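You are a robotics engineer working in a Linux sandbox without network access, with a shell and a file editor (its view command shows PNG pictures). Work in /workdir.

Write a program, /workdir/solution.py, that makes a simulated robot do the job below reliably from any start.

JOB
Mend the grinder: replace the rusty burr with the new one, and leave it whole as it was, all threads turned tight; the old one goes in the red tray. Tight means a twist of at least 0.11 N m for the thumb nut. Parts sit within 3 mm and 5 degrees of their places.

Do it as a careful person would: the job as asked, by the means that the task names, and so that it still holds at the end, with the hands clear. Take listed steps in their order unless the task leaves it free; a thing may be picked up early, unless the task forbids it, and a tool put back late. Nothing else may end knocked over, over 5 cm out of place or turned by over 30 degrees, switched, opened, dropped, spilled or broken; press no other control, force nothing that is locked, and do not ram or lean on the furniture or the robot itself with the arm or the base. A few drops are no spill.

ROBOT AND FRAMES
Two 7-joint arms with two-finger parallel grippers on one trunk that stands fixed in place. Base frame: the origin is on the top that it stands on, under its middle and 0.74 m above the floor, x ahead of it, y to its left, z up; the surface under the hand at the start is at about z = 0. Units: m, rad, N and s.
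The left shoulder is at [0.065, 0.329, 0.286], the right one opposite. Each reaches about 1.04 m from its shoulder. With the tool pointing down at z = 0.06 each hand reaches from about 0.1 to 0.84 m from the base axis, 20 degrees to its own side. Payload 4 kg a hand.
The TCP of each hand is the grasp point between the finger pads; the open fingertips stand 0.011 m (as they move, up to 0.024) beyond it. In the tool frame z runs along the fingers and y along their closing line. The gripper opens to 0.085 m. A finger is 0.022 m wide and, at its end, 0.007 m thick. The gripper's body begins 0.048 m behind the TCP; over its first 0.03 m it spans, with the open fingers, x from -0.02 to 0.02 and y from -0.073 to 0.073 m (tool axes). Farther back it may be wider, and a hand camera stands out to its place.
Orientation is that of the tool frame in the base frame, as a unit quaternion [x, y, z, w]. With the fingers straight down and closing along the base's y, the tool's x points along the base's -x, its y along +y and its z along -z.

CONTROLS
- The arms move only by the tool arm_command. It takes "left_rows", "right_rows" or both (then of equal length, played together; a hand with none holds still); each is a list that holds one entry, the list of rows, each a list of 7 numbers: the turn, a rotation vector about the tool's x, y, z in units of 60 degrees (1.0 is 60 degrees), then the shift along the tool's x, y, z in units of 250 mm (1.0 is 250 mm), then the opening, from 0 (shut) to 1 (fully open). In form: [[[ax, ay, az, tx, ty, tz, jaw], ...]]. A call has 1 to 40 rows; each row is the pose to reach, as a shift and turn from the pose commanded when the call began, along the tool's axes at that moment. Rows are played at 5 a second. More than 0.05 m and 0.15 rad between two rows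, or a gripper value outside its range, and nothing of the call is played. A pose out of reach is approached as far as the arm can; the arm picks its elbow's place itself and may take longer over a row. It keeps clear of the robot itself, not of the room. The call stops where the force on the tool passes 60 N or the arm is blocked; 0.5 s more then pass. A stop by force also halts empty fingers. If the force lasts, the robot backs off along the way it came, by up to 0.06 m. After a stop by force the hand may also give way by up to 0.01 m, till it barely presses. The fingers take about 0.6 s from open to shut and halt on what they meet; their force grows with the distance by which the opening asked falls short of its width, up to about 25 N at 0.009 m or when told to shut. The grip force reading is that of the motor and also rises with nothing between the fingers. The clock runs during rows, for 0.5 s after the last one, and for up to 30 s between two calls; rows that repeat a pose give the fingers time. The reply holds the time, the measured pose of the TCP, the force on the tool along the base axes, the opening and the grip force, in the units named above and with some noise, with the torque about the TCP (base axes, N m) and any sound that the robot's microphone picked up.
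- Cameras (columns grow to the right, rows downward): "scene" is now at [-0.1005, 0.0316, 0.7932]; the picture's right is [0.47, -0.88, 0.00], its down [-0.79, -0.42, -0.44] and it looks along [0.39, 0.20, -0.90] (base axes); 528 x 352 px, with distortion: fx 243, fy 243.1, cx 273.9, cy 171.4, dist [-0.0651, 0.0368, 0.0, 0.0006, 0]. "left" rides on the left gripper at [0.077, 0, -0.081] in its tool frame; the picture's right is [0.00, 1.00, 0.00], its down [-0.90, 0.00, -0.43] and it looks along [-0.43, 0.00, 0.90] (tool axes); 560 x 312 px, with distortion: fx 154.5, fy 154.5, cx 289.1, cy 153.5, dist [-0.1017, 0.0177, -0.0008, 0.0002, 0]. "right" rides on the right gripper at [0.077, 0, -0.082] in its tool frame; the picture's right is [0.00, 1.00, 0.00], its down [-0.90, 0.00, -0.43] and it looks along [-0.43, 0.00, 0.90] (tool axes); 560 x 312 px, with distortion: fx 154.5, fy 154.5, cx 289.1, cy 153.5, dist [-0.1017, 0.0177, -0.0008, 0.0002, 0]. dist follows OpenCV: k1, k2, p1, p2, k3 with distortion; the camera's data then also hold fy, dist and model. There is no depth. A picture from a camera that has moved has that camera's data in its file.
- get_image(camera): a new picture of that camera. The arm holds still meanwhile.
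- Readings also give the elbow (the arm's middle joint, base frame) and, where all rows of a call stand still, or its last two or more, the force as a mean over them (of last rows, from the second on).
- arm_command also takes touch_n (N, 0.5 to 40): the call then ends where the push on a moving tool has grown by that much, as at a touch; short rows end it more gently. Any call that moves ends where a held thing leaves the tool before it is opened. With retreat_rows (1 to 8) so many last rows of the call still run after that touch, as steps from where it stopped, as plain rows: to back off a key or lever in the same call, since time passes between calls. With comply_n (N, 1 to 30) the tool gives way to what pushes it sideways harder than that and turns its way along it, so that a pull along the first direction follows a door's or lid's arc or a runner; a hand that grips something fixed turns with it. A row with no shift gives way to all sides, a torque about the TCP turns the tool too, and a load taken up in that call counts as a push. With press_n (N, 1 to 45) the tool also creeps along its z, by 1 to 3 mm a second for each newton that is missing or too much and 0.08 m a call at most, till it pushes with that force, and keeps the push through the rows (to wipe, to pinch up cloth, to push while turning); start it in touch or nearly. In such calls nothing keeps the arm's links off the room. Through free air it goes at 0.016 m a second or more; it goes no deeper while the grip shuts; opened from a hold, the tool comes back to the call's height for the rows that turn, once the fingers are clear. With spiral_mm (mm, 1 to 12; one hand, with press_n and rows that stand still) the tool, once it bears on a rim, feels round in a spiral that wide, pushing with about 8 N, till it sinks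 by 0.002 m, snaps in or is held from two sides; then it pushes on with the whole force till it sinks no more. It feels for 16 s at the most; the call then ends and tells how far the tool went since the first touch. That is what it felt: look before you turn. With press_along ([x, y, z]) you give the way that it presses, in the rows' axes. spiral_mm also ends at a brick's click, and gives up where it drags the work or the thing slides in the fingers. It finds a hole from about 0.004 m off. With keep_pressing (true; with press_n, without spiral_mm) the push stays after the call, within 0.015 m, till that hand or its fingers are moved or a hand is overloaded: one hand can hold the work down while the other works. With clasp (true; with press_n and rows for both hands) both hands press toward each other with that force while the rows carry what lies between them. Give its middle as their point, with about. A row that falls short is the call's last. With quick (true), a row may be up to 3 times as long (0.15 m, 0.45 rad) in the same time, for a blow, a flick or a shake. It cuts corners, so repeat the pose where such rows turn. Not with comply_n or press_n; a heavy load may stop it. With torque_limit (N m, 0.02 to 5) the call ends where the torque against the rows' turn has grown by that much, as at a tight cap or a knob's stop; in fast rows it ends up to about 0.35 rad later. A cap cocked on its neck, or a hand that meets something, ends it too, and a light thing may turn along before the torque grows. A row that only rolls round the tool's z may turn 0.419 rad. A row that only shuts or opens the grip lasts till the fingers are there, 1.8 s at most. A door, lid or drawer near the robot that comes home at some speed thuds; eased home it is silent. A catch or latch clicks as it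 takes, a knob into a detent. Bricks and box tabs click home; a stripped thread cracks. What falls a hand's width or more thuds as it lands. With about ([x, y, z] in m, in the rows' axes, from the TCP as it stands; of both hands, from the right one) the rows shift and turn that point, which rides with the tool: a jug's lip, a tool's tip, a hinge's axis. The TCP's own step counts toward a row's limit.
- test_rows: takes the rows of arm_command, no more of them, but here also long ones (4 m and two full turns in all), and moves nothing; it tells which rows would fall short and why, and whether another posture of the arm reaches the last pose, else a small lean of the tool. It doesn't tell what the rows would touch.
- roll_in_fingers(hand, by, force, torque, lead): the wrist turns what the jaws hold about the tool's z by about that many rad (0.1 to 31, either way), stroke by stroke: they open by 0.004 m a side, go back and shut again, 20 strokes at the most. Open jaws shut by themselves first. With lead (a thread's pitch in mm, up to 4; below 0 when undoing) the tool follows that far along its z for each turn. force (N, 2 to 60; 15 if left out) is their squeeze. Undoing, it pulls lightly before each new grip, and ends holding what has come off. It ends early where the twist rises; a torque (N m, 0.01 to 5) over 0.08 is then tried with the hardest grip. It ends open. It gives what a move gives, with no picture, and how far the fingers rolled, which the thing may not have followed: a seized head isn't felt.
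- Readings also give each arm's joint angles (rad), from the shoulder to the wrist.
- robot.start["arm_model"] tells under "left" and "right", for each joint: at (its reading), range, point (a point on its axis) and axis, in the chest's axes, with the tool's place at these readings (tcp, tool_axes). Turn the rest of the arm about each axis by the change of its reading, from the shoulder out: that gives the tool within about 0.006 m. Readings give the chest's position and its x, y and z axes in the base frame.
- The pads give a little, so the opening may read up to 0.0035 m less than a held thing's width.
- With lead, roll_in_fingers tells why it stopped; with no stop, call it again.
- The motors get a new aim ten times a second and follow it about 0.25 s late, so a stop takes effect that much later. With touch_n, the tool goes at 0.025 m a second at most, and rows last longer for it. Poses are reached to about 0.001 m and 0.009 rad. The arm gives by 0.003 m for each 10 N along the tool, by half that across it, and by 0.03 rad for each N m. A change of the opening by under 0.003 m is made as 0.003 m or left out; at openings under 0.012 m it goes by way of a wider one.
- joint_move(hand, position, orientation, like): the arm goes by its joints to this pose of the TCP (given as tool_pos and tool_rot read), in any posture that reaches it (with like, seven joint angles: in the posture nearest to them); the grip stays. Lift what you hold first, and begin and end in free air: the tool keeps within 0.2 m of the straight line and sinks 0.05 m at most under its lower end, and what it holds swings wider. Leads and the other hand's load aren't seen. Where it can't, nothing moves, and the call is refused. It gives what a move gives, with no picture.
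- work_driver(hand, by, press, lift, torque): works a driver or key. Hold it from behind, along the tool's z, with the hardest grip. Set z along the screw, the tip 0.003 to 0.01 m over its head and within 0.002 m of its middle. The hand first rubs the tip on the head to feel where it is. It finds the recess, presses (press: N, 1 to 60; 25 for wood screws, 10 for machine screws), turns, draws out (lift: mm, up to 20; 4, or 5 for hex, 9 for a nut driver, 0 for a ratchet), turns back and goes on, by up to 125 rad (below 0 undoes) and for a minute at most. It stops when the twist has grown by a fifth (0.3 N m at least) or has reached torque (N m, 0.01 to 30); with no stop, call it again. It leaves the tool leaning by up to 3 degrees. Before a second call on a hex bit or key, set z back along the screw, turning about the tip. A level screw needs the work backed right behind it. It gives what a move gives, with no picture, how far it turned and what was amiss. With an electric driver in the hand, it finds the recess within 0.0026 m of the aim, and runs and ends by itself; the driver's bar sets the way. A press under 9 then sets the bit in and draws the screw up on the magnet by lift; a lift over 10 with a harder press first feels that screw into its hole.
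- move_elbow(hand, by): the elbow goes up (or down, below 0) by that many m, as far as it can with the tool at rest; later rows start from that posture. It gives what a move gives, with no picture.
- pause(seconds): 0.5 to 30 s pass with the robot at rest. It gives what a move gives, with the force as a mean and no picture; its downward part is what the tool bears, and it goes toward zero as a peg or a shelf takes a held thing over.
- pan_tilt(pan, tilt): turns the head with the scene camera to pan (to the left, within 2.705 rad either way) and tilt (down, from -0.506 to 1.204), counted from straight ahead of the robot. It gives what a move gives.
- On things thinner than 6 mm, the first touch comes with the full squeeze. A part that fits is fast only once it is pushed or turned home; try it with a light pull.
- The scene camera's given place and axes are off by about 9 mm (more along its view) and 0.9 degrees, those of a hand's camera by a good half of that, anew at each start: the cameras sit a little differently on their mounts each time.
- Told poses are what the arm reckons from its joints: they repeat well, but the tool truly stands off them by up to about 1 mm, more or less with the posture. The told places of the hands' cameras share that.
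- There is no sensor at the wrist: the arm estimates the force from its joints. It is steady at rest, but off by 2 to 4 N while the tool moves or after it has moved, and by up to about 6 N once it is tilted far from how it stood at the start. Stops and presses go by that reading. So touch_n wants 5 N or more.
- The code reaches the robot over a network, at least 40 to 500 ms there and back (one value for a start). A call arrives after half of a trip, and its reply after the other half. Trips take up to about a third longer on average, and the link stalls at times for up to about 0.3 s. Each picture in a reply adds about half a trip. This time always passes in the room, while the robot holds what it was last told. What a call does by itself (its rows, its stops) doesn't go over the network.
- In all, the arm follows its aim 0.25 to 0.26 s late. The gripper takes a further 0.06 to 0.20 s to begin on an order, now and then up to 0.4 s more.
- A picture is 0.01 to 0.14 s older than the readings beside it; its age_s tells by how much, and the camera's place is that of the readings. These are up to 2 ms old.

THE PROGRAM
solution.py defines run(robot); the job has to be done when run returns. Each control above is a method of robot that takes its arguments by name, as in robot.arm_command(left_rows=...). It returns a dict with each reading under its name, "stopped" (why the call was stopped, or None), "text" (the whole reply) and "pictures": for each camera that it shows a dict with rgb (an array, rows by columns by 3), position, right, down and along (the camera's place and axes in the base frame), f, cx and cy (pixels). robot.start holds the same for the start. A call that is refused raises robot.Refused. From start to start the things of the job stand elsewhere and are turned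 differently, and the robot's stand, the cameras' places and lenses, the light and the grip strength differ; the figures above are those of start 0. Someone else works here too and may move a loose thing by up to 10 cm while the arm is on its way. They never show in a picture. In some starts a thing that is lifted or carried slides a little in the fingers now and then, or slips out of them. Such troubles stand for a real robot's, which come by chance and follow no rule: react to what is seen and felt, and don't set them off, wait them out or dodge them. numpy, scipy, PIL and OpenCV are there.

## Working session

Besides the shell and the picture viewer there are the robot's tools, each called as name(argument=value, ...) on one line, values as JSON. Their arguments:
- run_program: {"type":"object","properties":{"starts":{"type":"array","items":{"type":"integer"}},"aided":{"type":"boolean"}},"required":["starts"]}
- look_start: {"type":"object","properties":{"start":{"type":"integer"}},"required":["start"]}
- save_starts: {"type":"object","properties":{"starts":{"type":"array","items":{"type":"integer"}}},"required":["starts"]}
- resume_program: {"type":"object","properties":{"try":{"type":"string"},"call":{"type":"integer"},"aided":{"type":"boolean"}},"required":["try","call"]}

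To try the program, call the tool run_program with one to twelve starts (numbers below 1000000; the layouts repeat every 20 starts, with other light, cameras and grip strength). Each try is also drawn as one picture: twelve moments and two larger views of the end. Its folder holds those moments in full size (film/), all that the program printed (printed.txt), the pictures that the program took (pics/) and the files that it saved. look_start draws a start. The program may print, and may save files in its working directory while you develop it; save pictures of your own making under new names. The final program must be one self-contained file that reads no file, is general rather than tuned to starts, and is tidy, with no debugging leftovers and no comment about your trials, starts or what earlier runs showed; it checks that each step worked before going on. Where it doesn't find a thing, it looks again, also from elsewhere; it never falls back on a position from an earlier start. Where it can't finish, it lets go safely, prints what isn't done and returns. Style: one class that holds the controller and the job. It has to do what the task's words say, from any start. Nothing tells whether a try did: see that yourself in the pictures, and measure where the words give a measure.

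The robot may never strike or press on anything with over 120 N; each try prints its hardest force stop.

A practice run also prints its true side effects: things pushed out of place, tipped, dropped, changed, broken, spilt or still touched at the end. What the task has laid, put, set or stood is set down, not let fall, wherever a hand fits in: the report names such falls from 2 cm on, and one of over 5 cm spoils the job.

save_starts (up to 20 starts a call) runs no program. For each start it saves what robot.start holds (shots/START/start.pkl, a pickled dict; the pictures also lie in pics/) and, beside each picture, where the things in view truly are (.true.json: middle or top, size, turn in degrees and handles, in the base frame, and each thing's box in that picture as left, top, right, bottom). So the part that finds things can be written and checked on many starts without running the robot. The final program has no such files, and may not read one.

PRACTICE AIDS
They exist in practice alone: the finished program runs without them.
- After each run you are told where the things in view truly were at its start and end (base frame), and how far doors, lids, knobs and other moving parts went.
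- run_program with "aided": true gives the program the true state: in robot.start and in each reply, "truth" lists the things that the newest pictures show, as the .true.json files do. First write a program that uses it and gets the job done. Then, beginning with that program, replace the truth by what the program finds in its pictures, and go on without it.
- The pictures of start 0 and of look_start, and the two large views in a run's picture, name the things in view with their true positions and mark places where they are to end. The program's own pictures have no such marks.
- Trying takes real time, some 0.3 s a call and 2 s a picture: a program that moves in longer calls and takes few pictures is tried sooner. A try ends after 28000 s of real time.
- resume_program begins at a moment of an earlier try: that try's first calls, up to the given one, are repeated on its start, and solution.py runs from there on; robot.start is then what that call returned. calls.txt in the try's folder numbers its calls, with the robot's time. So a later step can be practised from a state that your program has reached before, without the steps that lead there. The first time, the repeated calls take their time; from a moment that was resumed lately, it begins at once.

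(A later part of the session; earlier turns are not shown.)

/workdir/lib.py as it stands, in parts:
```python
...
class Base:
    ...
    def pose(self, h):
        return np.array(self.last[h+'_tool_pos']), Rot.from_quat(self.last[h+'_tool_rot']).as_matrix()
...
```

```bash
cd /workdir; for s in 22 30 25; do ls -l --time-style=full-iso runs/016_start$s | cut -c30-120; done; cat > pl.py <<'EOF'
import sys,re
for l in open(sys.argv[1]):
    l=l.rstrip()
    if l.startswith(('right_','chest','head')): continue
    l=re.sub(r'\s+',' ',l).replace('stopped in row','row').replace('(right hand): the ','').replace('coffee ','')
    l=re.sub(r"; the commanded pose[^\]]*",'',l)
    print(l[:int(sys.argv[2]) if len(sys.argv)>2 else 200])
EOF
python3 pl.py runs/016_start25/printed.txt 175 | sed -n 12,215p | grep -v "T grinder"
```

```text
819 1970-01-01 00:00:00.000000000 +0000 calls.txt
096 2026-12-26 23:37:56.032762572 +0000 film
700 1970-01-01 00:00:00.000000000 +0000 film.png
096 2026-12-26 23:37:36.155689389 +0000 pics
287 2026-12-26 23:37:37.696762572 +0000 printed.txt
364 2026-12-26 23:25:57.688932940 +0000 solution.py

927 1970-01-01 00:00:00.000000000 +0000 calls.txt
096 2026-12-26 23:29:04.252762572 +0000 film
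624 1970-01-01 00:00:00.000000000 +0000 film.png
096 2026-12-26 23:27:45.245525545 +0000 pics
685 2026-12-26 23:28:26.016762572 +0000 printed.txt
364 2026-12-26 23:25:57.636955037 +0000 solution.py

109 1970-01-01 00:00:00.000000000 +0000 calls.txt
096 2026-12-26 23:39:43.520762572 +0000 film
021 1970-01-01 00:00:00.000000000 +0000 film.png
096 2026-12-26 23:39:22.664348701 +0000 pics
086 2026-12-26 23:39:23.892762572 +0000 printed.txt
364 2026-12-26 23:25:55.741573410 +0000 solution.py
 r t 31.2 [0.2153, -0.0012, 0.2296] yaw 124.9 e [-0.7 -0.2 -0.4] F [0.8, 0.7, -0.3] T [-0.12, 0.06, 0.1] gap 0.0404 0.1
jm roll r t 33.1 [0.2158, -0.0006, 0.2098] yaw 113.4 e [-0.2 0.4 -0.2] F [0.9, 1.2, 1.5] T [-0.26, 0.04, 0.04] gap 0.0404 0.0 [1.14, 0.25, 0.012, 1.909, 0.002, 0.986, -2.29]
 r t 34.1 [0.2163, -0.0012, 0.1901] yaw 113.4 e [ 0.3 -0.2 0.1] F [-0.1, 0.0, 0.4] T [-0.28, -0.13, 0.04] gap 0.0404 0.1
 r t 35.0 [0.2154, -0.0006, 0.1748] yaw 113.4 e [-0.6 0.4 -0.2] F [0.1, -0.1, 0.4] T [-0.11, 0.05, 0.06] gap 0.0404 0.0
roll j7 -2.68 r t 36.4 [0.2163, -0.0008, 0.1746] yaw 81.7 e [ 0.3 0.2 -0.4] F [-0.1, 0.9, 0.8] T [-0.22, -0.07, -0.02] gap 0.0376 0.0 [1.438, 0.305, 0.398, 1.988, -0.152, 0.87
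 r t 37.8 [0.2164, -0.0009, 0.1745] yaw 81.9 e [ 0.4 0.1 -0.5] F [0.4, 1.4, 0.6] T [-0.27, -0.14, -0.01] gap 0.0268 27.0
roll j7 -2.63 r t 38.7 [0.2164, -0.001, 0.1745] yaw 84.7 e [ 0.4 0. -0.5] F [1.5, 1.6, 0.3] T [-0.2, -0.24, -0.07] gap 0.0268 26.7 [1.428, 0.305, 0.384, 1.988, -0.147, 0.871, 
pause r t 40.0 [0.2164, -0.001, 0.1745] yaw 84.7 e [ 0.4 0. -0.5] F [1.5, 1.7, 0.4] T [-0.19, -0.23, -0.07] gap 0.0268 26.4
roll j7 -2.58 r t 40.9 [0.2164, -0.001, 0.1745] yaw 87.7 e [ 0.4 0. -0.5] F [2.1, 1.2, -0.7] T [-0.13, -0.11, 0.0] gap 0.0268 26.6 [1.417, 0.304, 0.372, 1.99, -0.143, 0.869, -
pause r t 42.1 [0.2164, -0.001, 0.1745] yaw 87.9 e [ 0.4 0. -0.5] F [2.4, 1.1, -0.9] T [-0.11, -0.12, 0.01] gap 0.0268 27.0
roll j7 -2.54 r t 43.1 [0.2164, -0.001, 0.1745] yaw 90.2 e [ 0.4 0. -0.5] F [3.3, 1.2, 0.8] T [-0.18, -0.06, 0.07] gap 0.0268 27.1 [1.41, 0.302, 0.361, 1.99, -0.138, 0.867, -2
pause r t 44.4 [0.2164, -0.001, 0.1745] yaw 90.2 e [ 0.4 0. -0.5] F [3.6, 1.1, 0.8] T [-0.19, -0.07, 0.1] gap 0.0268 27.1
roll j7 -2.49 r t 45.4 [0.2164, -0.001, 0.1745] yaw 93.2 e [ 0.4 0. -0.5] F [2.6, 1.2, 0.6] T [-0.16, -0.08, 0.08] gap 0.0268 26.9 [1.4, 0.302, 0.349, 1.99, -0.134, 0.867, -2.
pause r t 46.6 [0.2164, -0.001, 0.1745] yaw 93.4 e [ 0.4 0. -0.5] F [2.2, 1.2, 0.5] T [-0.12, -0.11, 0.08] gap 0.0268 27.2
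roll j7 1.84 r t 52.2 [0.216, -0.0011, 0.1753] yaw 54.4 e [ 0. -0.1 -0.6] F [-1.0, 0.3, -0.8] T [-0.04, -0.03, 0.01] gap 0.0268 27.1 [0.274, 1.077, -1.738, 1.946, 1.052, 1.532
 T thumb nut [0.216, -0.001, 0.158] -89.0 0 [0.149, 0.168]
retighten
roll j7 -1.06 r t 57.9 [0.2148, -0.0009, 0.1737] yaw 133.3 e [-1.2 0.1 -1.3] F [-1.6, -2.1, 0.9] T [0.01, -0.04, -0.08] gap 0.026 27.1 [2.084, 0.726, 1.524, 2.011, -0.787, 1.2
 T thumb nut [0.214, 0.0, 0.158] -2.0 0 [0.148, 0.167]
roll j7 -1.18 r t 59.2 [0.2147, -0.001, 0.1737] yaw 126.4 e [-1.3 0. -1.3] F [-1.9, -3.1, 0.1] T [0.0, -0.01, 0.03] gap 0.026 26.6 [2.084, 0.724, 1.524, 2.011, -0.787, 1.215, 
pause r t 60.4 [0.2147, -0.001, 0.1737] yaw 126.4 e [-1.3 0. -1.3] F [-1.7, -3.2, 0.2] T [0.02, 0.03, 0.01] gap 0.026 27.0
roll j7 -1.29 r t 61.5 [0.2146, -0.001, 0.1737] yaw 119.7 e [-1.4 0. -1.3] F [-2.5, -2.5, 1.1] T [-0.14, -0.09, 0.08] gap 0.026 27.2 [2.082, 0.726, 1.524, 2.009, -0.787, 1.216
pause r t 62.8 [0.2145, -0.001, 0.1736] yaw 119.5 e [-1.5 0. -1.4] F [-2.5, -2.3, 0.8] T [-0.18, -0.08, 0.07] gap 0.026 26.6
roll j7 -1.41 r t 63.8 [0.2144, -0.0011, 0.1736] yaw 112.8 e [-1.6 -0.1 -1.4] F [-1.3, -1.7, -0.5] T [-0.14, 0.2, 0.17] gap 0.026 26.8 [2.082, 0.73, 1.525, 2.009, -0.789, 1.22
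pause r t 65.0 [0.2144, -0.0011, 0.1736] yaw 112.8 e [-1.6 -0.1 -1.4] F [-1.3, -1.6, -0.5] T [-0.14, 0.18, 0.16] gap 0.026 27.0
roll j7 -1.53 r t 66.0 [0.2143, -0.0011, 0.1736] yaw 105.9 e [-1.7 -0.1 -1.4] F [-0.3, -0.9, 0.3] T [-0.24, 0.18, 0.04] gap 0.026 26.6 [2.082, 0.731, 1.529, 2.009, -0.791, 1.2
pause r t 67.3 [0.2143, -0.0011, 0.1736] yaw 105.9 e [-1.7 -0.1 -1.4] F [-0.2, -1.0, 0.2] T [-0.23, 0.19, 0.03] gap 0.026 26.8
roll j7 -1.65 r t 68.3 [0.2143, -0.0011, 0.1736] yaw 99.1 e [-1.7 -0.1 -1.4] F [-2.7, -1.6, 1.9] T [-0.15, -0.03, 0.06] gap 0.026 26.6 [2.082, 0.731, 1.527, 2.009, -0.791, 1.2
pause r t 69.5 [0.2143, -0.0011, 0.1736] yaw 99.1 e [-1.7 -0.1 -1.4] F [-1.9, -2.4, 2.0] T [-0.07, 0.06, 0.03] gap 0.026 26.7
roll j7 -1.77 r t 70.5 [0.2143, -0.001, 0.1737] yaw 92.1 e [-1.7 0. -1.3] F [-2.2, -2.7, 0.9] T [0.02, 0.09, 0.1] gap 0.026 26.8 [2.08, 0.733, 1.527, 2.007, -0.791, 1.227, -1.
pause r t 71.8 [0.2143, -0.001, 0.1737] yaw 92.1 e [-1.7 0. -1.3] F [-2.1, -2.8, 0.9] T [0.04, 0.08, 0.08] gap 0.026 26.9
roll j7 -1.91 r t 72.7 [0.2142, -0.001, 0.1737] yaw 85.2 e [-1.8 0. -1.3] F [-0.7, -2.2, 1.8] T [0.02, 0.25, 0.09] gap 0.026 27.0 [2.077, 0.714, 1.506, 2.007, -0.775, 1.208, -
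pause r t 74.0 [0.2142, -0.001, 0.1736] yaw 85.2 e [-1.8 0. -1.4] F [-0.8, -2.4, 1.8] T [0.03, 0.28, 0.06] gap 0.026 26.9
roll j7 -2.00 r t 75.0 [0.214, -0.001, 0.1736] yaw 78.6 e [-2. 0. -1.4] F [-2.5, -2.0, 0.0] T [-0.16, -0.04, 0.06] gap 0.026 26.6 [2.084, 0.735, 1.532, 2.009, -0.794, 1.225, -
pause r t 76.2 [0.2142, -0.0009, 0.1737] yaw 78.4 e [-1.8 0.1 -1.3] F [-2.9, -2.2, 0.2] T [-0.1, -0.06, 0.03] gap 0.026 26.9
roll j7 -2.15 r t 77.2 [0.2142, -0.0007, 0.1737] yaw 71.4 e [-1.8 0.3 -1.3] F [-1.9, -0.9, 0.2] T [-0.36, 0.15, 0.01] gap 0.026 27.1 [2.077, 0.716, 1.508, 2.005, -0.777, 1.211
pause r t 78.4 [0.2142, -0.0007, 0.1737] yaw 71.4 e [-1.8 0.3 -1.3] F [-1.8, -1.0, 0.3] T [-0.37, 0.14, -0.02] gap 0.026 26.7
 T mill crank [0.235, -0.037, 0.153] -62.0 0 [0.136, 0.17]
 T thumb nut [0.214, 0.0, 0.158] -64.0 0 [0.148, 0.167]
 r t 80.0 [0.2157, -0.0005, 0.1755] yaw 71.7 e [-0.3 0.5 0.5] F [1.5, 0.9, 0.5] T [-0.2, 0.16, -0.09] gap 0.0384 0.0
 r t 80.9 [0.2153, -0.001, 0.1999] yaw 71.7 e [-0.7 0. -0.1] F [1.1, 0.2, 0.3] T [-0.14, 0.12, -0.18] gap 0.0384 0.1
jm roll r t 85.8 [0.2164, -0.0008, 0.2003] yaw 113.4 e [0.4 0.2 0.3] F [0.0, 0.5, 0.5] T [-0.3, -0.05, -0.03] gap 0.0384 0.0 [1.122, 0.264, 0.002, 1.925, -0.005, 0.956, -2.279
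 r t 86.8 [0.2164, -0.0011, 0.1898] yaw 113.4 e [ 0.4 -0.1 -0.2] F [0.1, -0.4, 0.1] T [-0.06, 0.01, 0.15] gap 0.0384 0.0
 r t 87.7 [0.2157, -0.001, 0.1749] yaw 113.5 e [-0.3 0. -0.1] F [0.8, 0.0, 0.2] T [-0.07, 0.18, 0.22] gap 0.0384 0.1
roll j7 -2.68 r t 89.0 [0.2158, -0.0006, 0.1755] yaw 81.7 e [-0.2 0.4 0.5] F [1.1, -1.1, 0.1] T [0.05, 0.11, 0.07] gap 0.0384 0.0 [1.44, 0.305, 0.398, 1.984, -0.15, 0.878, -2.
 r t 90.4 [0.2142, -0.0003, 0.1753] yaw 82.1 e [-1.8 0.7 0.3] F [-1.7, 0.3, 0.7] T [-0.02, 0.11, -0.01] gap 0.0268 26.4
roll j7 1.84 r t 96.1 [0.214, -0.0002, 0.1761] yaw 54.3 e [-2. 0.8 0.2] F [-3.2, 2.1, 1.3] T [0.0, 0.13, 0.01] gap 0.0268 26.8 [0.274, 1.075, -1.74, 1.944, 1.047, 1.529, 1.838
roll j7 -1.99 r t 102.1 [0.2152, -0.0003, 0.1763] yaw 82.0 e [-0.8 0.7 0.4] F [-0.2, -0.2, 0.4] T [-0.02, -0.1, 0.04] gap 0.038 0.0 [2.08, 0.7, 1.496, 2.0, -0.756, 1.199, -1.9
 r t 103.5 [0.2141, -0.0001, 0.1764] yaw 82.1 e [-1.9 0.9 0.5] F [-2.3, 0.2, 1.7] T [0.04, 0.04, 0.03] gap 0.0268 26.9
roll j7 1.93 r t 108.9 [0.2144, 0.0001, 0.177] yaw 54.5 e [-1.6 1.1 0.2] F [-3.4, 2.5, 0.5] T [-0.34, 0.07, 0.17] gap 0.0264 26.5 [0.253, 0.96, -1.632, 1.943, 0.976, 1.403, 1.
roll j7 -1.95 r t 114.9 [0.2156, -0.0012, 0.1769] yaw 81.7 e [-0.4 -0.2 0.1] F [1.5, -0.5, 0.7] T [0.01, 0.17, 0.17] gap 0.0384 0.0 [2.089, 0.742, 1.55, 2.004, -0.794, 1.239, 
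 r t 116.1 [0.2143, -0.0006, 0.177] yaw 81.9 e [-1.7 0.4 0.2] F [-1.3, 0.0, 1.4] T [-0.01, 0.11, 0.17] gap 0.026 27.0
roll j7 1.93 r t 121.4 [0.2141, -0.0002, 0.1778] yaw 54.7 e [-1.9 0.8 0.1] F [-4.4, -0.1, 0.5] T [-0.16, 0.08, -0.03] gap 0.026 27.0 [0.253, 0.96, -1.635, 1.944, 0.976, 1.407,
roll j7 -1.95 r t 127.9 [0.2154, -0.0008, 0.1776] yaw 81.8 e [-0.6 0.2 -0.1] F [-0.8, -0.7, 1.3] T [0.09, -0.15, 0.04] gap 0.0384 0.0 [2.086, 0.737, 1.546, 2.0, -0.791, 1.243,
 r t 129.2 [0.2143, -0.0004, 0.1777] yaw 82.0 e [-1.7 0.6 -0. ] F [-3.4, 0.3, 1.0] T [-0.04, -0.06, 0.02] gap 0.0264 26.4
roll j7 1.93 r t 134.5 [0.2142, -0.0003, 0.1786] yaw 54.6 e [-1.8 0.7 -0. ] F [-4.1, -0.6, 0.6] T [-0.01, 0.07, 0.1] gap 0.026 27.1 [0.251, 0.96, -1.635, 1.939, 0.97, 1.408, 1
roll j7 -1.96 r t 141.0 [0.2153, -0.0005, 0.1789] yaw 81.7 e [-0.7 0.5 0.3] F [-0.2, 0.5, 1.6] T [-0.26, -0.06, 0.03] gap 0.0384 0.0 [2.093, 0.735, 1.548, 1.998, -0.784, 1.239
 r t 142.3 [0.2144, -0.0007, 0.1789] yaw 82.1 e [-1.6 0.3 0.3] F [-2.7, -0.2, 1.5] T [-0.17, -0.08, 0.05] gap 0.0264 26.7
roll j7 1.93 r t 147.7 [0.2143, -0.0003, 0.1797] yaw 54.6 e [-1.7 0.7 0.2] F [-5.5, 0.2, 0.6] T [-0.07, 0.04, 0.07] gap 0.026 26.5 [0.251, 0.958, -1.637, 1.939, 0.969, 1.408, 
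roll j7 -2.00 r t 154.1 [0.216, -0.0005, 0.1796] yaw 81.8 e [0. 0.5 0.1] F [0.4, -0.1, 0.3] T [-0.18, 0.0, 0.07] gap 0.0384 0.1 [2.084, 0.686, 1.496, 1.997, -0.744, 1.196, -2.
 r t 155.5 [0.2146, -0.0002, 0.1797] yaw 82.0 e [-1.4 0.8 0.2] F [-1.2, 1.1, 0.1] T [-0.24, 0.27, 0.07] gap 0.0264 26.0
roll j7 2.00 r t 160.9 [0.2143, -0.0002, 0.1809] yaw 54.6 e [-1.7 0.8 0.5] F [-3.9, 1.3, 0.8] T [0.02, 0.25, 0.03] gap 0.026 27.0 [0.243, 0.869, -1.555, 1.941, 0.908, 1.319, 2
 r t 161.9 [0.2145, -0.0003, 0.181] yaw 54.6 e [-1.5 0.7 -1.9] F [-3.4, 2.4, -3.6] T [0.03, 0.27, 0.06] gap 0.026 26.8
 T thumb nut [0.215, 0.0, 0.163] 130.0 0 [0.154, 0.173]
 r t 163.2 [0.2144, -0.0003, 0.1809] yaw 54.6 e [-1.6 0.7 0.5] F [-4.1, 1.2, 0.8] T [0.04, 0.28, 0.06] gap 0.026 27.1
roll j7 -1.95 r t 169.3 [0.2152, -0.0008, 0.1803] yaw 81.7 e [-0.8 0.2 -0.1] F [0.6, 0.9, 0.9] T [-0.22, 0.03, 0.1] gap 0.0384 0.2 [2.094, 0.745, 1.564, 1.995, -0.789, 1.255, 
 r t 170.4 [0.2146, -0.0002, 0.1809] yaw 81.9 e [-1.4 0.8 0.5] F [-1.7, 1.9, 2.5] T [-0.24, 0.16, 0.11] gap 0.0264 26.2
roll j7 1.88 r t 175.7 [0.2148, -0.0005, 0.1822] yaw 54.7 e [-1.2 0.5 0.9] F [-3.8, -0.1, 0.5] T [-0.06, 0.09, 0.05] gap 0.026 27.2 [0.262, 1.033, -1.717, 1.934, 1.016, 1.499,
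 r t 176.7 [0.2153, -0.0002, 0.1845] yaw 54.7 e [-0.7 0.8 0.7] F [-1.8, -0.2, 0.4] T [-0.11, 0.12, -0.05] gap 0.026 27.3
 T thumb nut [0.216, 0.0, 0.167] 101.0 0 [0.158, 0.177]
 r t 178.2 [0.2152, -0.0011, 0.2239] yaw 54.4 e [-0.8 -0.1 0.1] F [1.5, 0.4, -0.5] T [-0.06, 0.26, 0.0] gap 0.026 27.2
 T mill crank [0.235, -0.039, 0.149] -62.0 8 [0.124, 0.173]
 T thumb nut [0.216, -0.001, 0.206] 101.0 0 [0.197, 0.216]
 r t 180.9 [0.216, 0.1692, 0.22] yaw -0.1 e [0. 0.2 0. ] F [0.4, -0.6, 0.1] T [-0.02, -0.07, 0.08] gap 0.026 26.4
jm roll r t 185.2 [0.2161, 0.1693, 0.1993] yaw 0.1 e [ 0.1 0.3 -0.7] F [-0.3, 0.1, -0.8] T [-0.22, -0.09, 0.04] gap 0.026 27.1 [1.225, 0.595, -0.063, 1.389, 0.035, 1.159, 1.85
 r t 187.0 [0.2161, 0.1695, 0.0331] yaw 0.1 e [ 0.1 0.5 -0.9] F [0.0, -0.4, -0.6] T [-0.02, -0.08, 0.08] gap 0.026 27.1
 r t 188.4 [0.2158, 0.1689, 0.0271] yaw 0.1 e [-0.2 -0.1 5.1] F [0.3, -0.4, 1.0] T [-0.06, -0.08, 0.1] gap 0.026 26.9 STOP ["row 1 force on the tool changed by as much as was 
 r t 189.6 [0.2158, 0.1689, 0.027] yaw 0.1 e [ 0. 0. -0.1] F [0.2, -0.1, 0.9] T [-0.05, -0.08, 0.11] gap 0.0404 0.0
 r t 190.8 [0.2157, 0.1684, 0.0971] yaw -0.0 e [-0.1 -0.5 0. ] F [-0.1, 2.1, 0.4] T [-0.43, 0.07, 0.12] gap 0.0404 0.1
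 T thumb nut [0.216, 0.169, 0.01] 46.0 0 [0.0, 0.019]
 r t 192.3 [0.293, 0.1689, 0.1007] yaw 0.1 e [0. 0.1 0.7] F [0.1, 0.6, 1.0] T [-0.11, -0.08, 0.1] gap 0.0404 0.1
 T thumb nut [0.216, 0.169, 0.01] 46.0 0 [0.0, 0.019]
 r t 194.0 [0.2924, 0.1688, 0.2211] yaw 0.1 e [-0.6 -0. 1.1] F [0.5, -0.1, 0.1] T [-0.14, 0.0, 0.09] gap 0.0404 0.1
 r t 196.6 [0.2487, -0.0696, 0.2158] yaw -63.2 e [-2.3 0. 0.8] F [0.6, 0.1, -0.7] T [-0.15, 0.12, 0.02] gap 0.0404 0.0
 T mill crank [0.235, -0.039, 0.149] -62.0 8 [0.124, 0.173]
 r t 198.9 [0.2158, -0.0015, 0.216] yaw -63.1 e [-0.2 -0.5 1. ] F [1.3, -0.4, 0.0] T [0.0, 0.24, 0.05] gap 0.0404 0.1
 r t 199.8 [0.215, -0.0017, 0.1808] yaw -63.0 e [-1. -0.7 0.8] F [-1.0, 1.6, 0.7] T [-0.16, -0.12, 0.12] gap 0.0404 0.2
 r t 201.5 [0.2166, 0.0004, 0.1621] yaw -63.1 e [0.6 1.4 0.1] F [0.2, -0.4, 0.2] T [-0.05, -0.06, 0.21] gap 0.0404 0.1
 r t 202.9 [0.2151, -0.0001, 0.162] yaw -62.9 e [-0.9 0.9 0. ] F [-1.3, -1.0, 0.8] T [0.0, 0.17, 0.22] gap 0.0232 26.4
 r t 204.1 [0.216, -0.0001, 0.1779] yaw -63.1 e [ 0. 0.9 -0.1] F [-0.6, 0.6, -1.1] T [-0.26, -0.06, 0.06] gap 0.0232 26.4
 r t 205.2 [0.2156, 0.0005, 0.2184] yaw -63.1 e [-0.4 1.5 0.4] F [-0.2, 0.8, -0.1] T [-0.15, 0.05, 0.0] gap 0.0232 27.0
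 r t 207.2 [0.3657, -0.06, 0.2205] yaw -63.1 e [-0.3 1. 0.5] F [0.0, 0.1, 0.2] T [-0.09, -0.11, 0.09] gap 0.0232 26.5
 r t 208.9 [0.3661, -0.0609, 0.0501] yaw -63.1 e [0.1 0.1 0.1] F [0.5, 0.8, 0.2] T [-0.17, -0.03, 0.2] gap 0.0232 26.3
 r t 211.1 [0.3665, -0.0606, 0.0242] yaw -63.1 e [0.5 0.4 4.2] F [-0.1, 0.9, 1.8] T [-0.26, 0.01, 0.1] gap 0.0232 27.3 STOP ["row 1 force on the tool changed by as much as was
 T mill crank [0.386, -0.098, 0.017] -62.0 0 [0.0, 0.034]
 r t 212.8 [0.3665, -0.0603, 0.0242] yaw -63.1 e [0. 0.3 0. ] F [0.1, 1.2, 1.2] T [-0.27, 0.01, 0.09] gap 0.0404 0.0
 r t 214.2 [0.3667, -0.0611, 0.0941] yaw -63.1 e [ 0.2 -0.5 -0.1] F [-0.4, 0.3, -0.2] T [-0.04, -0.2, 0.06] gap 0.0404 0.0
 r t 215.4 [0.4005, -0.13, 0.1098] yaw -63.1 e [-0.5 -0.4 -0.2] F [0.0, 1.3, 0.0] T [-0.23, 0.03, 0.06] gap 0.0404 0.0
 T mill crank [0.386, -0.098, 0.017] -62.0 0 [0.0, 0.034]
 r t 217.9 [0.3661, -0.0606, 0.0699] yaw -62.3 e [ 0.1 -0.1 -0.1] F [-0.2, 0.5, 0.7] T [-0.25, -0.08, 0.15] gap 0.0404 0.2
 r t 219.6 [0.3661, -0.0603, 0.0453] yaw -62.2 e [0.1 0.2 0.3] F [-0.3, 1.1, 1.6] T [-0.35, -0.22, 0.18] gap 0.0404 0.0
 r t 220.6 [0.3652, -0.0603, 0.0257] yaw -62.2 e [-0.8 0.2 -0.5] F [1.1, 1.2, 1.7] T [-0.25, 0.16, 0.14] gap 0.0404 0.0
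 r t 221.9 [0.3655, -0.0607, 0.0257] yaw -62.2 e [-0.5 -0.2 -0.5] F [1.3, 1.1, 1.9] T [-0.23, 0.16, 0.16] gap 0.0232 26.9
 r t 224.8 [0.3654, -0.0604, 0.2138] yaw -62.2 e [-0.6 0.1 -1.2] F [0.1, -0.2, -1.0] T [-0.06, -0.09, 0.16] gap 0.0232 27.0
 r t 226.2 [0.2505, -0.0702, 0.2143] yaw -62.9 e [-0.5 -0.6 -0.7] F [-0.3, 0.2, 0.3] T [-0.08, -0.14, -0.08] gap 0.0232 27.1
 T mill crank [0.27, -0.108, 0.205] -62.0 0 [0.188, 0.222]
 r t 227.9 [0.2164, -0.0002, 0.2035] yaw -59.3 e [-0.6 -0.2 -1.5] F [1.4, -0.2, 0.7] T [0.17, 0.1, 0.03] gap 0.0232 27.1
 r t 229.6 [0.2166, 0.0002, 0.1917] yaw -59.3 e [-0.4 0.2 -0.3] F [-0.1, 0.1, -0.7] T [-0.13, -0.01, 0.1] gap 0.0232 27.0
 r t 231.5 [0.2162, -0.0005, 0.1707] yaw -59.3 e [-0.8 -0.5 11.7] F [0.0, 0.2, 1.5] T [-0.05, 0.21, 0.17] gap 0.0232 27.3 STOP ["row 1 force on the tool changed by as much as 
spiral r t 234.6 [0.215, -0.0005, 0.1617] yaw -59.3 e [-0.8 -0.5 11.7] F [-0.5, 1.6, 1.9] T [-0.15, -0.06, 0.16] gap 0.0232 26.9 STOP ['the right tool went since the first tou
row 2 (right hand): it sank and bears again, or is held from two sides]']
 T mill crank [0.237, -0.037, 0.153] -59.0 0 [0.136, 0.17]
 r t 236.4 [0.215, -0.0005, 0.1616] yaw -59.3 e [ 0. 0. -0.1] F [-0.2, 1.1, 1.3] T [-0.18, -0.07, 0.16] gap 0.0404 0.1
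 r t 237.7 [0.2146, -0.0004, 0.2203] yaw -59.3 e [-0.4 0.1 0.3] F [-0.1, 1.4, 1.1] T [-0.31, -0.08, 0.08] gap 0.0404 0.0
 T mill crank [0.236, -0.039, 0.149] -62.0 8 [0.124, 0.173]
 r t 240.6 [0.2929, 0.1685, 0.2195] yaw -0.3 e [-0.1 -0.3 -0.5] F [0.5, 0.1, 1.2] T [-0.12, 0.01, 0.02] gap 0.0404 0.1
 r t 241.9 [0.2936, 0.1695, 0.1002] yaw -0.5 e [0.6 0.7 0.2] F [0.7, 1.5, 1.7] T [-0.41, -0.01, 0.19] gap 0.0404 0.2
 T thumb nut [0.216, 0.169, 0.01] 46.0 0 [0.0, 0.019]
 r t 243.7 [0.2166, 0.1694, 0.0704] yaw -0.5 e [0.6 0.4 0.4] F [-0.5, 0.0, 0.3] T [0.05, -0.16, 0.14] gap 0.0404 0.1
 r t 244.7 [0.2162, 0.1687, 0.0453] yaw -0.5 e [ 0.2 -0.3 0.3] F [0.5, 0.1, 0.1] T [-0.18, -0.02, 0.05] gap 0.0404 0.1
 r t 245.6 [0.2163, 0.1702, 0.0267] yaw -0.5 e [ 0.3 1.2 -0.3] F [0.9, 0.7, 0.3] T [-0.12, 0.07, 0.2] gap 0.0404 0.1
 r t 246.9 [0.2165, 0.17, 0.0267] yaw -0.5 e [ 0.5 1. -0.3] F [1.0, 0.9, 0.6] T [-0.16, 0.08, 0.19] gap 0.026 27.5
 r t 249.1 [0.2161, 0.169, 0.2149] yaw -0.5 e [ 0.1 0. -0.1] F [0.3, 0.1, -1.1] T [-0.03, 0.0, 0.13] gap 0.026 26.3
jm roll r t 251.6 [0.2161, -0.001, 0.2157] yaw 17.0 e [0.1 0. 0.7] F [0.1, -0.3, -0.5] T [-0.16, 0.02, 0.09] gap 0.026 26.4 [1.1, 0.241, -0.035, 1.899, 0.014, 1.004, 2.297]
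roll j7 2.73 r t 252.8 [0.2159, -0.0007, 0.2152] yaw 48.3 e [-0.1 0.3 0.2] F [1.0, 1.2, 0.5] T [-0.26, 0.05, 0.24] gap 0.026 26.8 [0.791, 0.272, -0.414, 1.888, 0.124, 1.011, 2
 r t 253.8 [0.2182, -0.0007, 0.1956] yaw 48.4 e [0.2 0.3 0.6] F [-0.1, 0.2, -0.5] T [-0.19, -0.15, 0.13] gap 0.026 27.0
 r t 255.4 [0.2179, -0.0013, 0.1852] yaw 48.4 e [-0.1 -0.3 13.2] F [1.7, 0.6, 1.9] T [-0.22, 0.31, 0.09] gap 0.026 26.8 STOP ["row 1 force on the tool changed by as much as wa
 T mill crank [0.236, -0.039, 0.149] -62.0 8 [0.124, 0.173]
 T thumb nut [0.218, -0.001, 0.168] 95.0 1 [0.158, 0.178]
spiral r t 266.5 [0.2148, 0.0008, 0.1793] yaw 49.0 e [-0.1 -0.3 13.2] F [-0.2, -0.2, -0.6] T [-0.04, 0.07, 0.07] gap 0.026 25.9 STOP ['the right tool went since the first touc
 T thumb nut [0.214, 0.0, 0.164] 94.0 0 [0.154, 0.173]
 r t 267.9 [0.2148, 0.0008, 0.1793] yaw 49.0 e [0. 0. 0.] F [-1.4, 0.2, -1.4] T [-0.06, 0.03, 0.08] gap 0.026 26.2
roll j7 -2.06 r t 275.1 [0.2146, 0.0009, 0.1786] yaw 76.8 e [-0.2 0.1 0.2] F [0.1, -1.1, 0.3] T [0.04, -0.05, 0.25] gap 0.026 26.8 [2.08, 0.726, 1.525, 1.988, -0.773, 1.239, -
 T mill crank [0.235, -0.038, 0.149] -62.0 8 [0.124, 0.173]
 T thumb nut [0.214, 0.0, 0.163] 122.0 0 [0.153, 0.172]
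 r t 276.9 [0.2146, 0.0009, 0.1786] yaw 76.4 e [-0.2 0.1 0.2] F [-0.1, -0.4, 1.1] T [0.0, -0.07, 0.24] gap 0.0384 0.0
roll j7 1.24 r t 281.5 [0.2148, 0.0005, 0.1796] yaw 16.8 e [ 0. -0.3 1.2] F [0.6, 1.1, 1.2] T [-0.28, 0.1, 0.12] gap 0.0384 0.1 [0.262, 1.005, -1.679, 1.934, 0.998, 1.463, 1.2
 r t 282.8 [0.2149, 0.0006, 0.1792] yaw 16.7 e [ 0.1 -0.2 0.8] F [0.3, 1.0, 0.7] T [-0.13, 0.05, 0.14] gap 0.026 26.5
roll j7 -2.62 r t 288.1 [0.2147, 0.0006, 0.1782] yaw 44.0 e [-0.1 -0.2 0.7] F [0.9, -0.6, 0.4] T [-0.31, 0.12, -0.02] gap 0.026 27.1 [2.08, 0.731, 1.534, 1.993, -0.785, 1.243,
 T mill crank [0.235, -0.039, 0.149] -62.0 8 [0.124, 0.173]
 T thumb nut [0.214, 0.0, 0.162] 149.0 0 [0.152, 0.171]
 r t 289.7 [0.2147, 0.0006, 0.1782] yaw 44.0 e [-0.1 -0.2 0.7] F [0.6, 0.7, 0.3] T [-0.31, 0.12, 0.01] gap 0.0384 0.0
roll j7 1.38 r t 295.1 [0.2153, 0.0008, 0.1781] yaw 22.5 e [0.5 0. 0.6] F [1.3, 0.0, 0.6] T [-0.18, 0.2, 0.08] gap 0.0384 0.1 [0.253, 0.955, -1.625, 1.936, 0.967, 1.403, 1.381
 r t 296.3 [0.2153, 0.001, 0.1779] yaw 22.4 e [0.5 0.2 0.4] F [1.2, 0.7, 0.8] T [-0.18, 0.17, 0.05] gap 0.0268 27.1
roll j7 -2.50 r t 303.4 [0.2146, 0.0006, 0.1766] yaw 49.9 e [-0.2 -0.2 -0. ] F [0.4, -0.7, 0.9] T [-0.15, -0.06, 0.07] gap 0.026 26.9 [2.079, 0.74, 1.538, 1.995, -0.792, 1.246
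 T mill crank [0.235, -0.039, 0.149] -62.0 8 [0.124, 0.173]
 T thumb nut [0.214, 0.0, 0.161] -175.0 0 [0.151, 0.17]
 r t 305.3 [0.2145, 0.0006, 0.1775] yaw 50.1 e [-0.3 -0.2 0.9] F [0.6, 0.1, 1.3] T [-0.15, 0.06, 0.03] gap 0.0384 0.0
roll j7 1.43 r t 310.7 [0.2157, 0.0009, 0.1771] yaw 20.6 e [0.9 0.1 0.5] F [0.5, 0.4, 0.6] T [-0.12, -0.07, 0.12] gap 0.0384 0.0 [0.248, 0.862, -1.525, 1.934, 0.895, 1.302, 1.
 r t 312.0 [0.2156, 0.0009, 0.1772] yaw 20.5 e [0.8 0.1 0.6] F [0.8, 0.5, 0.9] T [-0.1, -0.06, 0.12] gap 0.026 26.7
roll j7 -2.56 r t 317.4 [0.2151, 0.001, 0.1759] yaw 47.9 e [0.3 0.2 0.2] F [-0.2, 2.8, 0.6] T [-0.03, 0.05, -0.01] gap 0.026 26.9 [2.073, 0.723, 1.513, 1.993, -0.778, 1.227, -
 T mill crank [0.235, -0.038, 0.15] -63.0 6 [0.127, 0.172]
 T thumb nut [0.214, 0.0, 0.16] -147.0 0 [0.15, 0.169]
 r t 319.0 [0.215, -0.0, 0.1759] yaw 47.9 e [ 0.2 -0.8 0.2] F [0.3, 0.0, 0.6] T [-0.13, 0.0, 0.05] gap 0.0384 0.0
roll j7 1.35 r t 324.3 [0.2153, 0.0006, 0.1756] yaw 22.0 e [ 0.5 -0.2 -0.1] F [0.8, 0.4, 0.7] T [-0.21, -0.08, 0.1] gap 0.0384 0.1 [0.257, 0.986, -1.646, 1.936, 0.986, 1.428, 
 r t 325.7 [0.215, 0.0006, 0.1768] yaw 21.8 e [ 0.2 -0.2 1.1] F [1.4, 1.0, 2.0] T [-0.15, 0.03, 0.1] gap 0.0264 26.4
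roll j7 -2.51 r t 331.5 [0.2145, 0.0007, 0.1751] yaw 49.4 e [-0.3 -0.1 0.3] F [-2.1, -2.1, -0.6] T [-0.16, 0.03, 0.15] gap 0.026 26.9 [2.075, 0.738, 1.531, 1.998, -0.794, 1.24
 T mill crank [0.234, -0.038, 0.151] -63.0 4 [0.13, 0.172]
 T thumb nut [0.214, 0.0, 0.159] -116.0 0 [0.149, 0.168]
 r t 333.2 [0.2153, 0.0002, 0.1753] yaw 49.4 e [ 0.5 -0.6 0.5] F [0.2, 0.0, -0.6] T [-0.19, -0.03, 0.14] gap 0.0384 0.1
roll j7 1.42 r t 338.5 [0.2148, 0.0006, 0.1754] yaw 20.6 e [ 0. -0.2 0.6] F [1.8, 0.1, 1.5] T [-0.16, 0.19, 0.13] gap 0.0384 0.2 [0.25, 0.869, -1.529, 1.937, 0.902, 1.304, 1.4
 r t 339.7 [0.2149, 0.0006, 0.1754] yaw 20.6 e [ 0.1 -0.2 0.6] F [1.0, 1.6, 1.6] T [-0.17, 0.14, 0.15] gap 0.026 26.6
roll j7 -2.54 r t 345.1 [0.2148, 0.0007, 0.1741] yaw 48.0 e [ 0. -0.1 0.2] F [0.8, 0.1, 1.5] T [-0.23, 0.17, 0.1] gap 0.026 26.9 [2.075, 0.742, 1.531, 1.998, -0.798, 1.241, -2
 T mill crank [0.234, -0.038, 0.152] -63.0 1 [0.134, 0.171]
 T thumb nut [0.214, 0.0, 0.158] -87.0 0 [0.148, 0.168]
 r t 346.7 [0.2148, 0.0007, 0.1741] yaw 48.2 e [ 0. -0.1 0.2] F [1.4, 0.7, 1.2] T [-0.2, 0.15, 0.13] gap 0.0384 0.1
roll j7 1.40 r t 352.0 [0.2152, 0.0003, 0.1745] yaw 20.6 e [ 0.4 -0.5 0.6] F [-0.5, 0.3, 0.7] T [-0.09, -0.1, -0.03] gap 0.0384 0.1 [0.253, 0.901, -1.557, 1.937, 0.927, 1.337,
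 r t 353.3 [0.2152, 0.0007, 0.1745] yaw 20.6 e [ 0.4 -0.1 0.6] F [-0.5, 1.3, 0.2] T [-0.14, -0.09, -0.03] gap 0.0264 26.6
roll j7 -0.71 r t 359.1 [0.2142, 0.0006, 0.1737] yaw -164.2 e [-0.6 -0.2 0.7] F [-1.7, 0.7, -0.2] T [-0.28, -0.13, 0.13] gap 0.026 26.2 STOP ['row 10 torque grew by the amount
 T mill crank [0.233, -0.037, 0.153] -64.0 0 [0.136, 0.17]
 T thumb nut [0.214, 0.0, 0.157] 90.0 0 [0.148, 0.167]
row 10 torque grew by the amount asked
pause r t 360.8 [0.2142, 0.0006, 0.1737] yaw -164.2 e [0. 0. 0.] F [-0.4, 1.4, -0.2] T [-0.16, -0.12, 0.11] gap 0.026 26.3
 r t 361.9 [0.2141, 0.0005, 0.1737] yaw -164.2 e [-0.1 -0.1 0. ] F [-0.3, 0.7, -0.4] T [-0.13, -0.07, 0.13] gap 0.0384 0.1
roll j7 -0.16 r t 363.4 [0.2149, 0.0007, 0.1739] yaw -114.8 e [0.7 0.1 0.2] F [0.6, 1.0, 0.2] T [-0.37, 0.04, -0.02] gap 0.0384 0.0 [0.794, 0.342, -0.421, 1.955, 0.166, 0.883,
roll_in_fingers r t 376.9 [0.2142, 0.0004, 0.1735] yaw -137.5 e [ 0. -0.2 -0.2] F [0.0, 1.2, 1.0] T [-0.22, 0.12, 0.14] gap 0.0404 0.1 STOP ['fingers rolled: 0.297', 'strokes:
-0.002]
fingers rolled: 0.297
strokes: 2
stopped: the twist at the wrist rose to the torque asked for
 T mill crank [0.233, -0.037, 0.153] -64.0 0 [0.136, 0.17]
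 T thumb nut [0.214, 0.001, 0.157] 63.0 0 [0.148, 0.167]
 r t 378.8 [0.2148, -0.0001, 0.2536] yaw -137.5 e [ 0.6 -0.5 0.1] F [0.3, 0.6, 0.2] T [-0.21, 0.03, 0.0] gap 0.0404 0.0
```

```bash
cd /workdir; python3 pl.py runs/016_start22/printed.txt 150 | grep -v "T grinder" | sed -n '1,2p;26,34p;100,135p'; grep -h "went since" runs/016_start2*/printed.txt | cut -c1-330 | tail -3; python3 pl.py runs/016_start30/printed.txt 150 | sed -n '33,50p'
```

```text
jm roll l t 3.0 [0.4361, 0.0362, 0.8952] yaw -28.0 e [ 0.3 0.5 -0.4] F [4.2, -3.2, 1.0] T [0.56, 0.25, 0.02] gap 0.0851 0.1 [0.497, 0.002, -0.161, 0.5
 r t 5.1 [0.2489, -0.029, 0.3397] yaw -0.2 e [-0.1 -0. -0.3] F [0.4, -1.5, -0.1] T [0.27, 0.05, -0.09] gap 0.0405 0.1
roll j7 1.76 r t 58.5 [0.2487, -0.0297, 0.1754] yaw 47.6 e [-0.3 -0.7 -0.5] F [-2.9, -1.4, 0.1] T [0.39, -0.02, 0.1] gap 0.0265 38.9 [0.164, 1.157, -1
 T thumb nut [0.249, -0.029, 0.158] -142.0 0 [0.149, 0.168]
retighten
roll j7 -1.04 r t 63.6 [0.249, -0.0308, 0.1757] yaw 126.3 e [ 0. -1.8 0.7] F [0.0, -6.2, 2.4] T [0.04, -0.17, -0.09] gap 0.0265 39.1 [1.988, 0.728, 1.
 T thumb nut [0.248, -0.031, 0.158] -67.0 0 [0.148, 0.167]
roll j7 -1.14 r t 65.4 [0.2489, -0.0308, 0.1757] yaw 119.5 e [-0.1 -1.8 0.7] F [2.9, -5.8, -0.1] T [0.41, 0.1, -0.02] gap 0.0265 38.5 [1.988, 0.75, 1.
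pause r t 66.9 [0.2489, -0.0307, 0.1757] yaw 119.5 e [-0.1 -1.7 0.7] F [2.7, -5.7, -0.1] T [0.36, 0.13, -0.02] gap 0.0265 38.4
roll j7 -1.25 r t 68.1 [0.2489, -0.0308, 0.1757] yaw 112.4 e [-0.1 -1.8 0.7] F [4.6, -4.3, -0.9] T [0.08, 0.36, -0.11] gap 0.0265 38.4 [1.986, 0.756, 
pause r t 69.5 [0.2489, -0.0307, 0.1757] yaw 112.4 e [-0.1 -1.7 0.7] F [4.6, -4.2, -0.9] T [0.11, 0.42, -0.11] gap 0.0265 39.2
 r t 223.0 [0.2495, -0.0296, 0.1622] yaw -113.3 e [ 0.5 -0.6 0.2] F [1.0, -4.4, 1.2] T [0.45, -0.2, -0.02] gap 0.0232 39.1
 r t 224.3 [0.2487, -0.0294, 0.1779] yaw -113.1 e [-0.3 -0.4 -0.1] F [-0.8, -0.3, 0.1] T [0.14, -0.04, -0.21] gap 0.0232 38.9
 r t 225.7 [0.2483, -0.0297, 0.2185] yaw -113.1 e [-0.7 -0.7 0.5] F [0.3, -1.5, -1.2] T [0.35, 0.14, -0.06] gap 0.0232 39.1
 r t 227.8 [0.3991, -0.0903, 0.2192] yaw -113.1 e [ 0.1 -1.3 -0.8] F [-2.3, 0.9, -1.2] T [-0.12, -0.25, -0.02] gap 0.0232 38.7
 r t 229.7 [0.3978, -0.0895, 0.0488] yaw -113.1 e [-1.2 -0.5 -1.2] F [0.2, 0.2, 0.4] T [0.05, 0.08, -0.06] gap 0.0232 39.2
 r t 232.2 [0.3982, -0.0895, 0.0241] yaw -113.1 e [-0.8 -0.5 4.1] F [-1.7, -1.3, 2.3] T [0.21, -0.15, -0.02] gap 0.0232 38.8 STOP ["row 1 force on the
 T mill crank [0.382, -0.128, 0.017] -113.0 0 [0.0, 0.034]
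 r t 234.2 [0.3985, -0.0892, 0.024] yaw -113.1 e [ 0.3 0.3 -0.1] F [-1.3, -1.0, 1.6] T [0.18, -0.15, 0.0] gap 0.04 0.1
 r t 235.5 [0.3982, -0.0893, 0.0942] yaw -113.0 e [0. 0.2 0.1] F [0.8, -1.0, 0.4] T [0.2, 0.15, -0.12] gap 0.04 0.1
 r t 236.9 [0.3686, -0.1596, 0.1103] yaw -113.1 e [-0.3 0.3 0.3] F [-0.6, -1.0, -1.0] T [0.14, 0.05, -0.1] gap 0.04 0.0
 T mill crank [0.382, -0.128, 0.017] -113.0 0 [0.0, 0.034]
 r t 239.1 [0.3985, -0.0875, 0.0698] yaw -113.0 e [-0.1 1.4 -0.2] F [0.5, -2.1, 1.4] T [0.3, 0.09, -0.07] gap 0.04 0.1
 r t 240.3 [0.3984, -0.0886, 0.0447] yaw -113.0 e [-0.2 0.3 -0.3] F [-0.7, -0.7, 0.9] T [0.11, -0.03, -0.08] gap 0.04 0.0
 r t 241.5 [0.3985, -0.0891, 0.0262] yaw -113.0 e [-0.1 -0.2 0. ] F [0.2, -1.6, 0.2] T [0.29, 0.04, 0.01] gap 0.04 0.0
 r t 243.1 [0.3989, -0.0892, 0.0263] yaw -113.1 e [ 0.3 -0.3 0.1] F [-0.1, -1.6, 0.2] T [0.3, 0.03, -0.02] gap 0.0232 39.0
 r t 245.6 [0.3983, -0.0894, 0.2156] yaw -113.0 e [-0.3 -0.5 0.6] F [-1.1, 1.4, -1.1] T [-0.22, -0.09, 0.02] gap 0.0232 39.3
 r t 247.5 [0.2191, -0.1008, 0.2158] yaw -113.0 e [ 0.2 -0.9 0.8] F [-0.8, -0.3, -0.9] T [0.13, -0.05, 0.05] gap 0.0232 39.1
 T mill crank [0.203, -0.14, 0.206] -113.0 0 [0.189, 0.223]
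 r t 249.7 [0.2505, -0.0279, 0.2049] yaw -113.1 e [ 0.5 0.1 -0.1] F [-0.4, -1.1, -2.2] T [0.18, 0.02, 0.02] gap 0.0232 38.7
 r t 250.8 [0.2502, -0.0284, 0.1917] yaw -113.0 e [ 0.2 -0.4 -0.3] F [-0.5, -2.1, -0.4] T [0.43, 0.03, 0.01] gap 0.0232 38.9
 r t 253.6 [0.2497, -0.0291, 0.1622] yaw -113.1 e [-0.3 -1.1 3.2] F [-1.9, -1.4, 1.3] T [0.22, -0.11, -0.04] gap 0.0232 38.4 STOP ["row 1 force on the
 r t 254.9 [0.2504, -0.028, 0.1622] yaw -113.1 e [0.7 1.1 0. ] F [-1.2, -0.5, 0.5] T [0.1, -0.1, -0.03] gap 0.04 0.2
 r t 256.3 [0.25, -0.0279, 0.2208] yaw -113.1 e [0.3 1.2 0.8] F [-0.7, -1.5, 0.0] T [0.25, -0.1, -0.19] gap 0.04 0.1
 T mill crank [0.233, -0.07, 0.149] -112.0 8 [0.124, 0.173]
 r t 261.0 [0.3264, 0.1325, 0.2203] yaw -6.9 e [1. 0.8 0.3] F [0.4, -0.9, -0.5] T [0.09, 0.14, -0.07] gap 0.04 0.1
 r t 262.6 [0.3261, 0.134, 0.1005] yaw -7.1 e [0.7 2.3 0.5] F [0.2, -0.6, 1.3] T [0.15, -0.05, -0.08] gap 0.04 0.1
 T thumb nut [0.249, 0.141, 0.01] -19.0 0 [0.0, 0.019]
 r t 264.7 [0.2495, 0.1425, 0.0701] yaw -7.1 e [0.5 1.5 0.1] F [-0.4, -0.4, 1.1] T [0.18, 0.0, -0.11] gap 0.04 0.0
 r t 265.9 [0.2489, 0.1426, 0.0458] yaw -7.1 e [-0.1 1.6 0.8] F [0.6, -0.8, -1.1] T [0.18, 0.1, -0.03] gap 0.04 0.1
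 r t 267.1 [0.2493, 0.1412, 0.027] yaw -7.1 e [0.3 0.2 0. ] F [1.1, -1.3, 1.0] T [0.2, 0.28, -0.07] gap 0.04 0.0
 r t 268.7 [0.2494, 0.1411, 0.0268] yaw -7.1 e [ 0.4 0.1 -0.2] F [0.5, -1.4, 0.4] T [0.17, 0.16, -0.09] gap 0.0265 38.5
 r t 271.0 [0.2496, 0.1403, 0.2154] yaw -7.0 e [ 0.6 -0.7 0.4] F [0.3, 0.1, -1.4] T [0.1, 0.12, -0.04] gap 0.0265 39.0
jm roll r t 273.7 [0.2488, -0.0292, 0.2151] yaw 10.1 e [-0.2 -0.2 0.1] F [-1.1, -1.1, 0.7] T [0.21, -0.12, -0.01] gap 0.0265 38.7 [1.012, 0.218, 0.007
roll j7 2.75 r t 275.1 [0.2491, -0.0288, 0.2148] yaw 41.7 e [ 0.1 0.2 -0.2] F [1.0, -1.3, -1.5] T [0.23, 0.21, 0.0] gap 0.0265 39.0 [0.703, 0.243, -0.
 r t 276.2 [0.2488, -0.0288, 0.1948] yaw 41.9 e [-0.2 0.2 -0.2] F [-2.2, -1.8, -0.9] T [0.29, -0.21, -0.06] gap 0.0265 38.6
 r t 278.1 [0.25, -0.0292, 0.1809] yaw 41.9 e [ 1. -0.2 8.9] F [0.2, 0.4, 0.7] T [-0.02, 0.07, 0.02] gap 0.0265 38.7 STOP ["row 1 force on the tool ch
spiral r t 234.6 [0.215, -0.0005, 0.1617] yaw -59.3 e [-0.8 -0.5 11.7] F [-0.5, 1.6, 1.9] T [-0.15, -0.06, 0.16] gap 0.0232 26.9 STOP ['the right tool went since the first touch: [-0.0012, -0.0002, -0.0087]', 'stopped in row 2 (right hand): it sank and bears again, or is held from two sides; the commanded pose is now the measure
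stopped in row 2 (right hand): it sank and bears again, or is held from two sides; the commanded pose is now the measured one ['the right tool went since the first touch: [-0.0012, -0.0002, -0.0087]']
spiral r t 266.5 [0.2148, 0.0008, 0.1793] yaw 49.0 e [-0.1 -0.3 13.2] F [-0.2, -0.2, -0.6] T [-0.04, 0.07, 0.07] gap 0.026 25.9 STOP ['the right tool went since the first touch: [-0.0032, 0.0018, -0.0054]', 'stopped in row 2 (right hand): it sank and bears again, or is held from two sides; the commanded pose is now the measured 
 r t 62.7 [0.3482, -0.0883, 0.1758] yaw -0.7 e [0.1 0. 0. ] F [0.1, -1.1, -1.2] T [0.12, 0.05, 0.18] gap 0.0384 0.2
 r t 63.8 [0.348, -0.0881, 0.2004] yaw -0.8 e [ 0. -0.1 0.4] F [0.6, 0.4, -1.6] T [0.1, 0.35, 0.11] gap 0.0384 0.1
jm roll r t 76.5 [0.3479, -0.0883, 0.1994] yaw 88.7 e [-0.1 -0.3 -0.6] F [1.0, 1.0, -0.8] T [-0.15, 0.21, 0.27] gap 0.0384 0.0 [0.675, 0.286, -0.019, 
 r t 77.6 [0.3483, -0.0879, 0.1904] yaw 88.7 e [0.3 0.1 0.4] F [0.9, 0.2, 0.0] T [-0.02, 0.17, 0.32] gap 0.0384 0.1
 r t 78.8 [0.3555, -0.0868, 0.1862] yaw 88.4 e [ 7.5 1.2 11.2] F [7.0, -1.7, 18.9] T [-0.24, -0.49, 0.22] gap 0.0422 7.1
roll j7 -2.67 r t 80.3 [0.3571, -0.0849, 0.1854] yaw 57.4 e [ 1.6 1.9 -0.8] F [9.3, 2.8, 17.7] T [-0.42, -0.84, 0.14] gap 0.0429 7.3 [1.016, 0.316, 0.
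 r t 81.9 [0.3581, -0.0877, 0.1913] yaw 56.7 e [ 2.6 -0.9 5.1] F [-1.8, -0.3, 0.4] T [0.13, -0.2, 0.27] gap 0.0038 0.0 STOP ['row 1 force on the tool 
Traceback (most recent call last):
 File "solution.py", line 200, in run
 b.grip(h,0)
 ~~~~~~^^^^^
 File "solution.py", line 61, in grip
 return self.path(h, [(None,None,min(1,w/0.085))]*n, **kw)
 ~~~~~~~~~^^^^^^^^^^^^^^^^^^^^^^^^^^^^^^^^^^^^^^^^^
```

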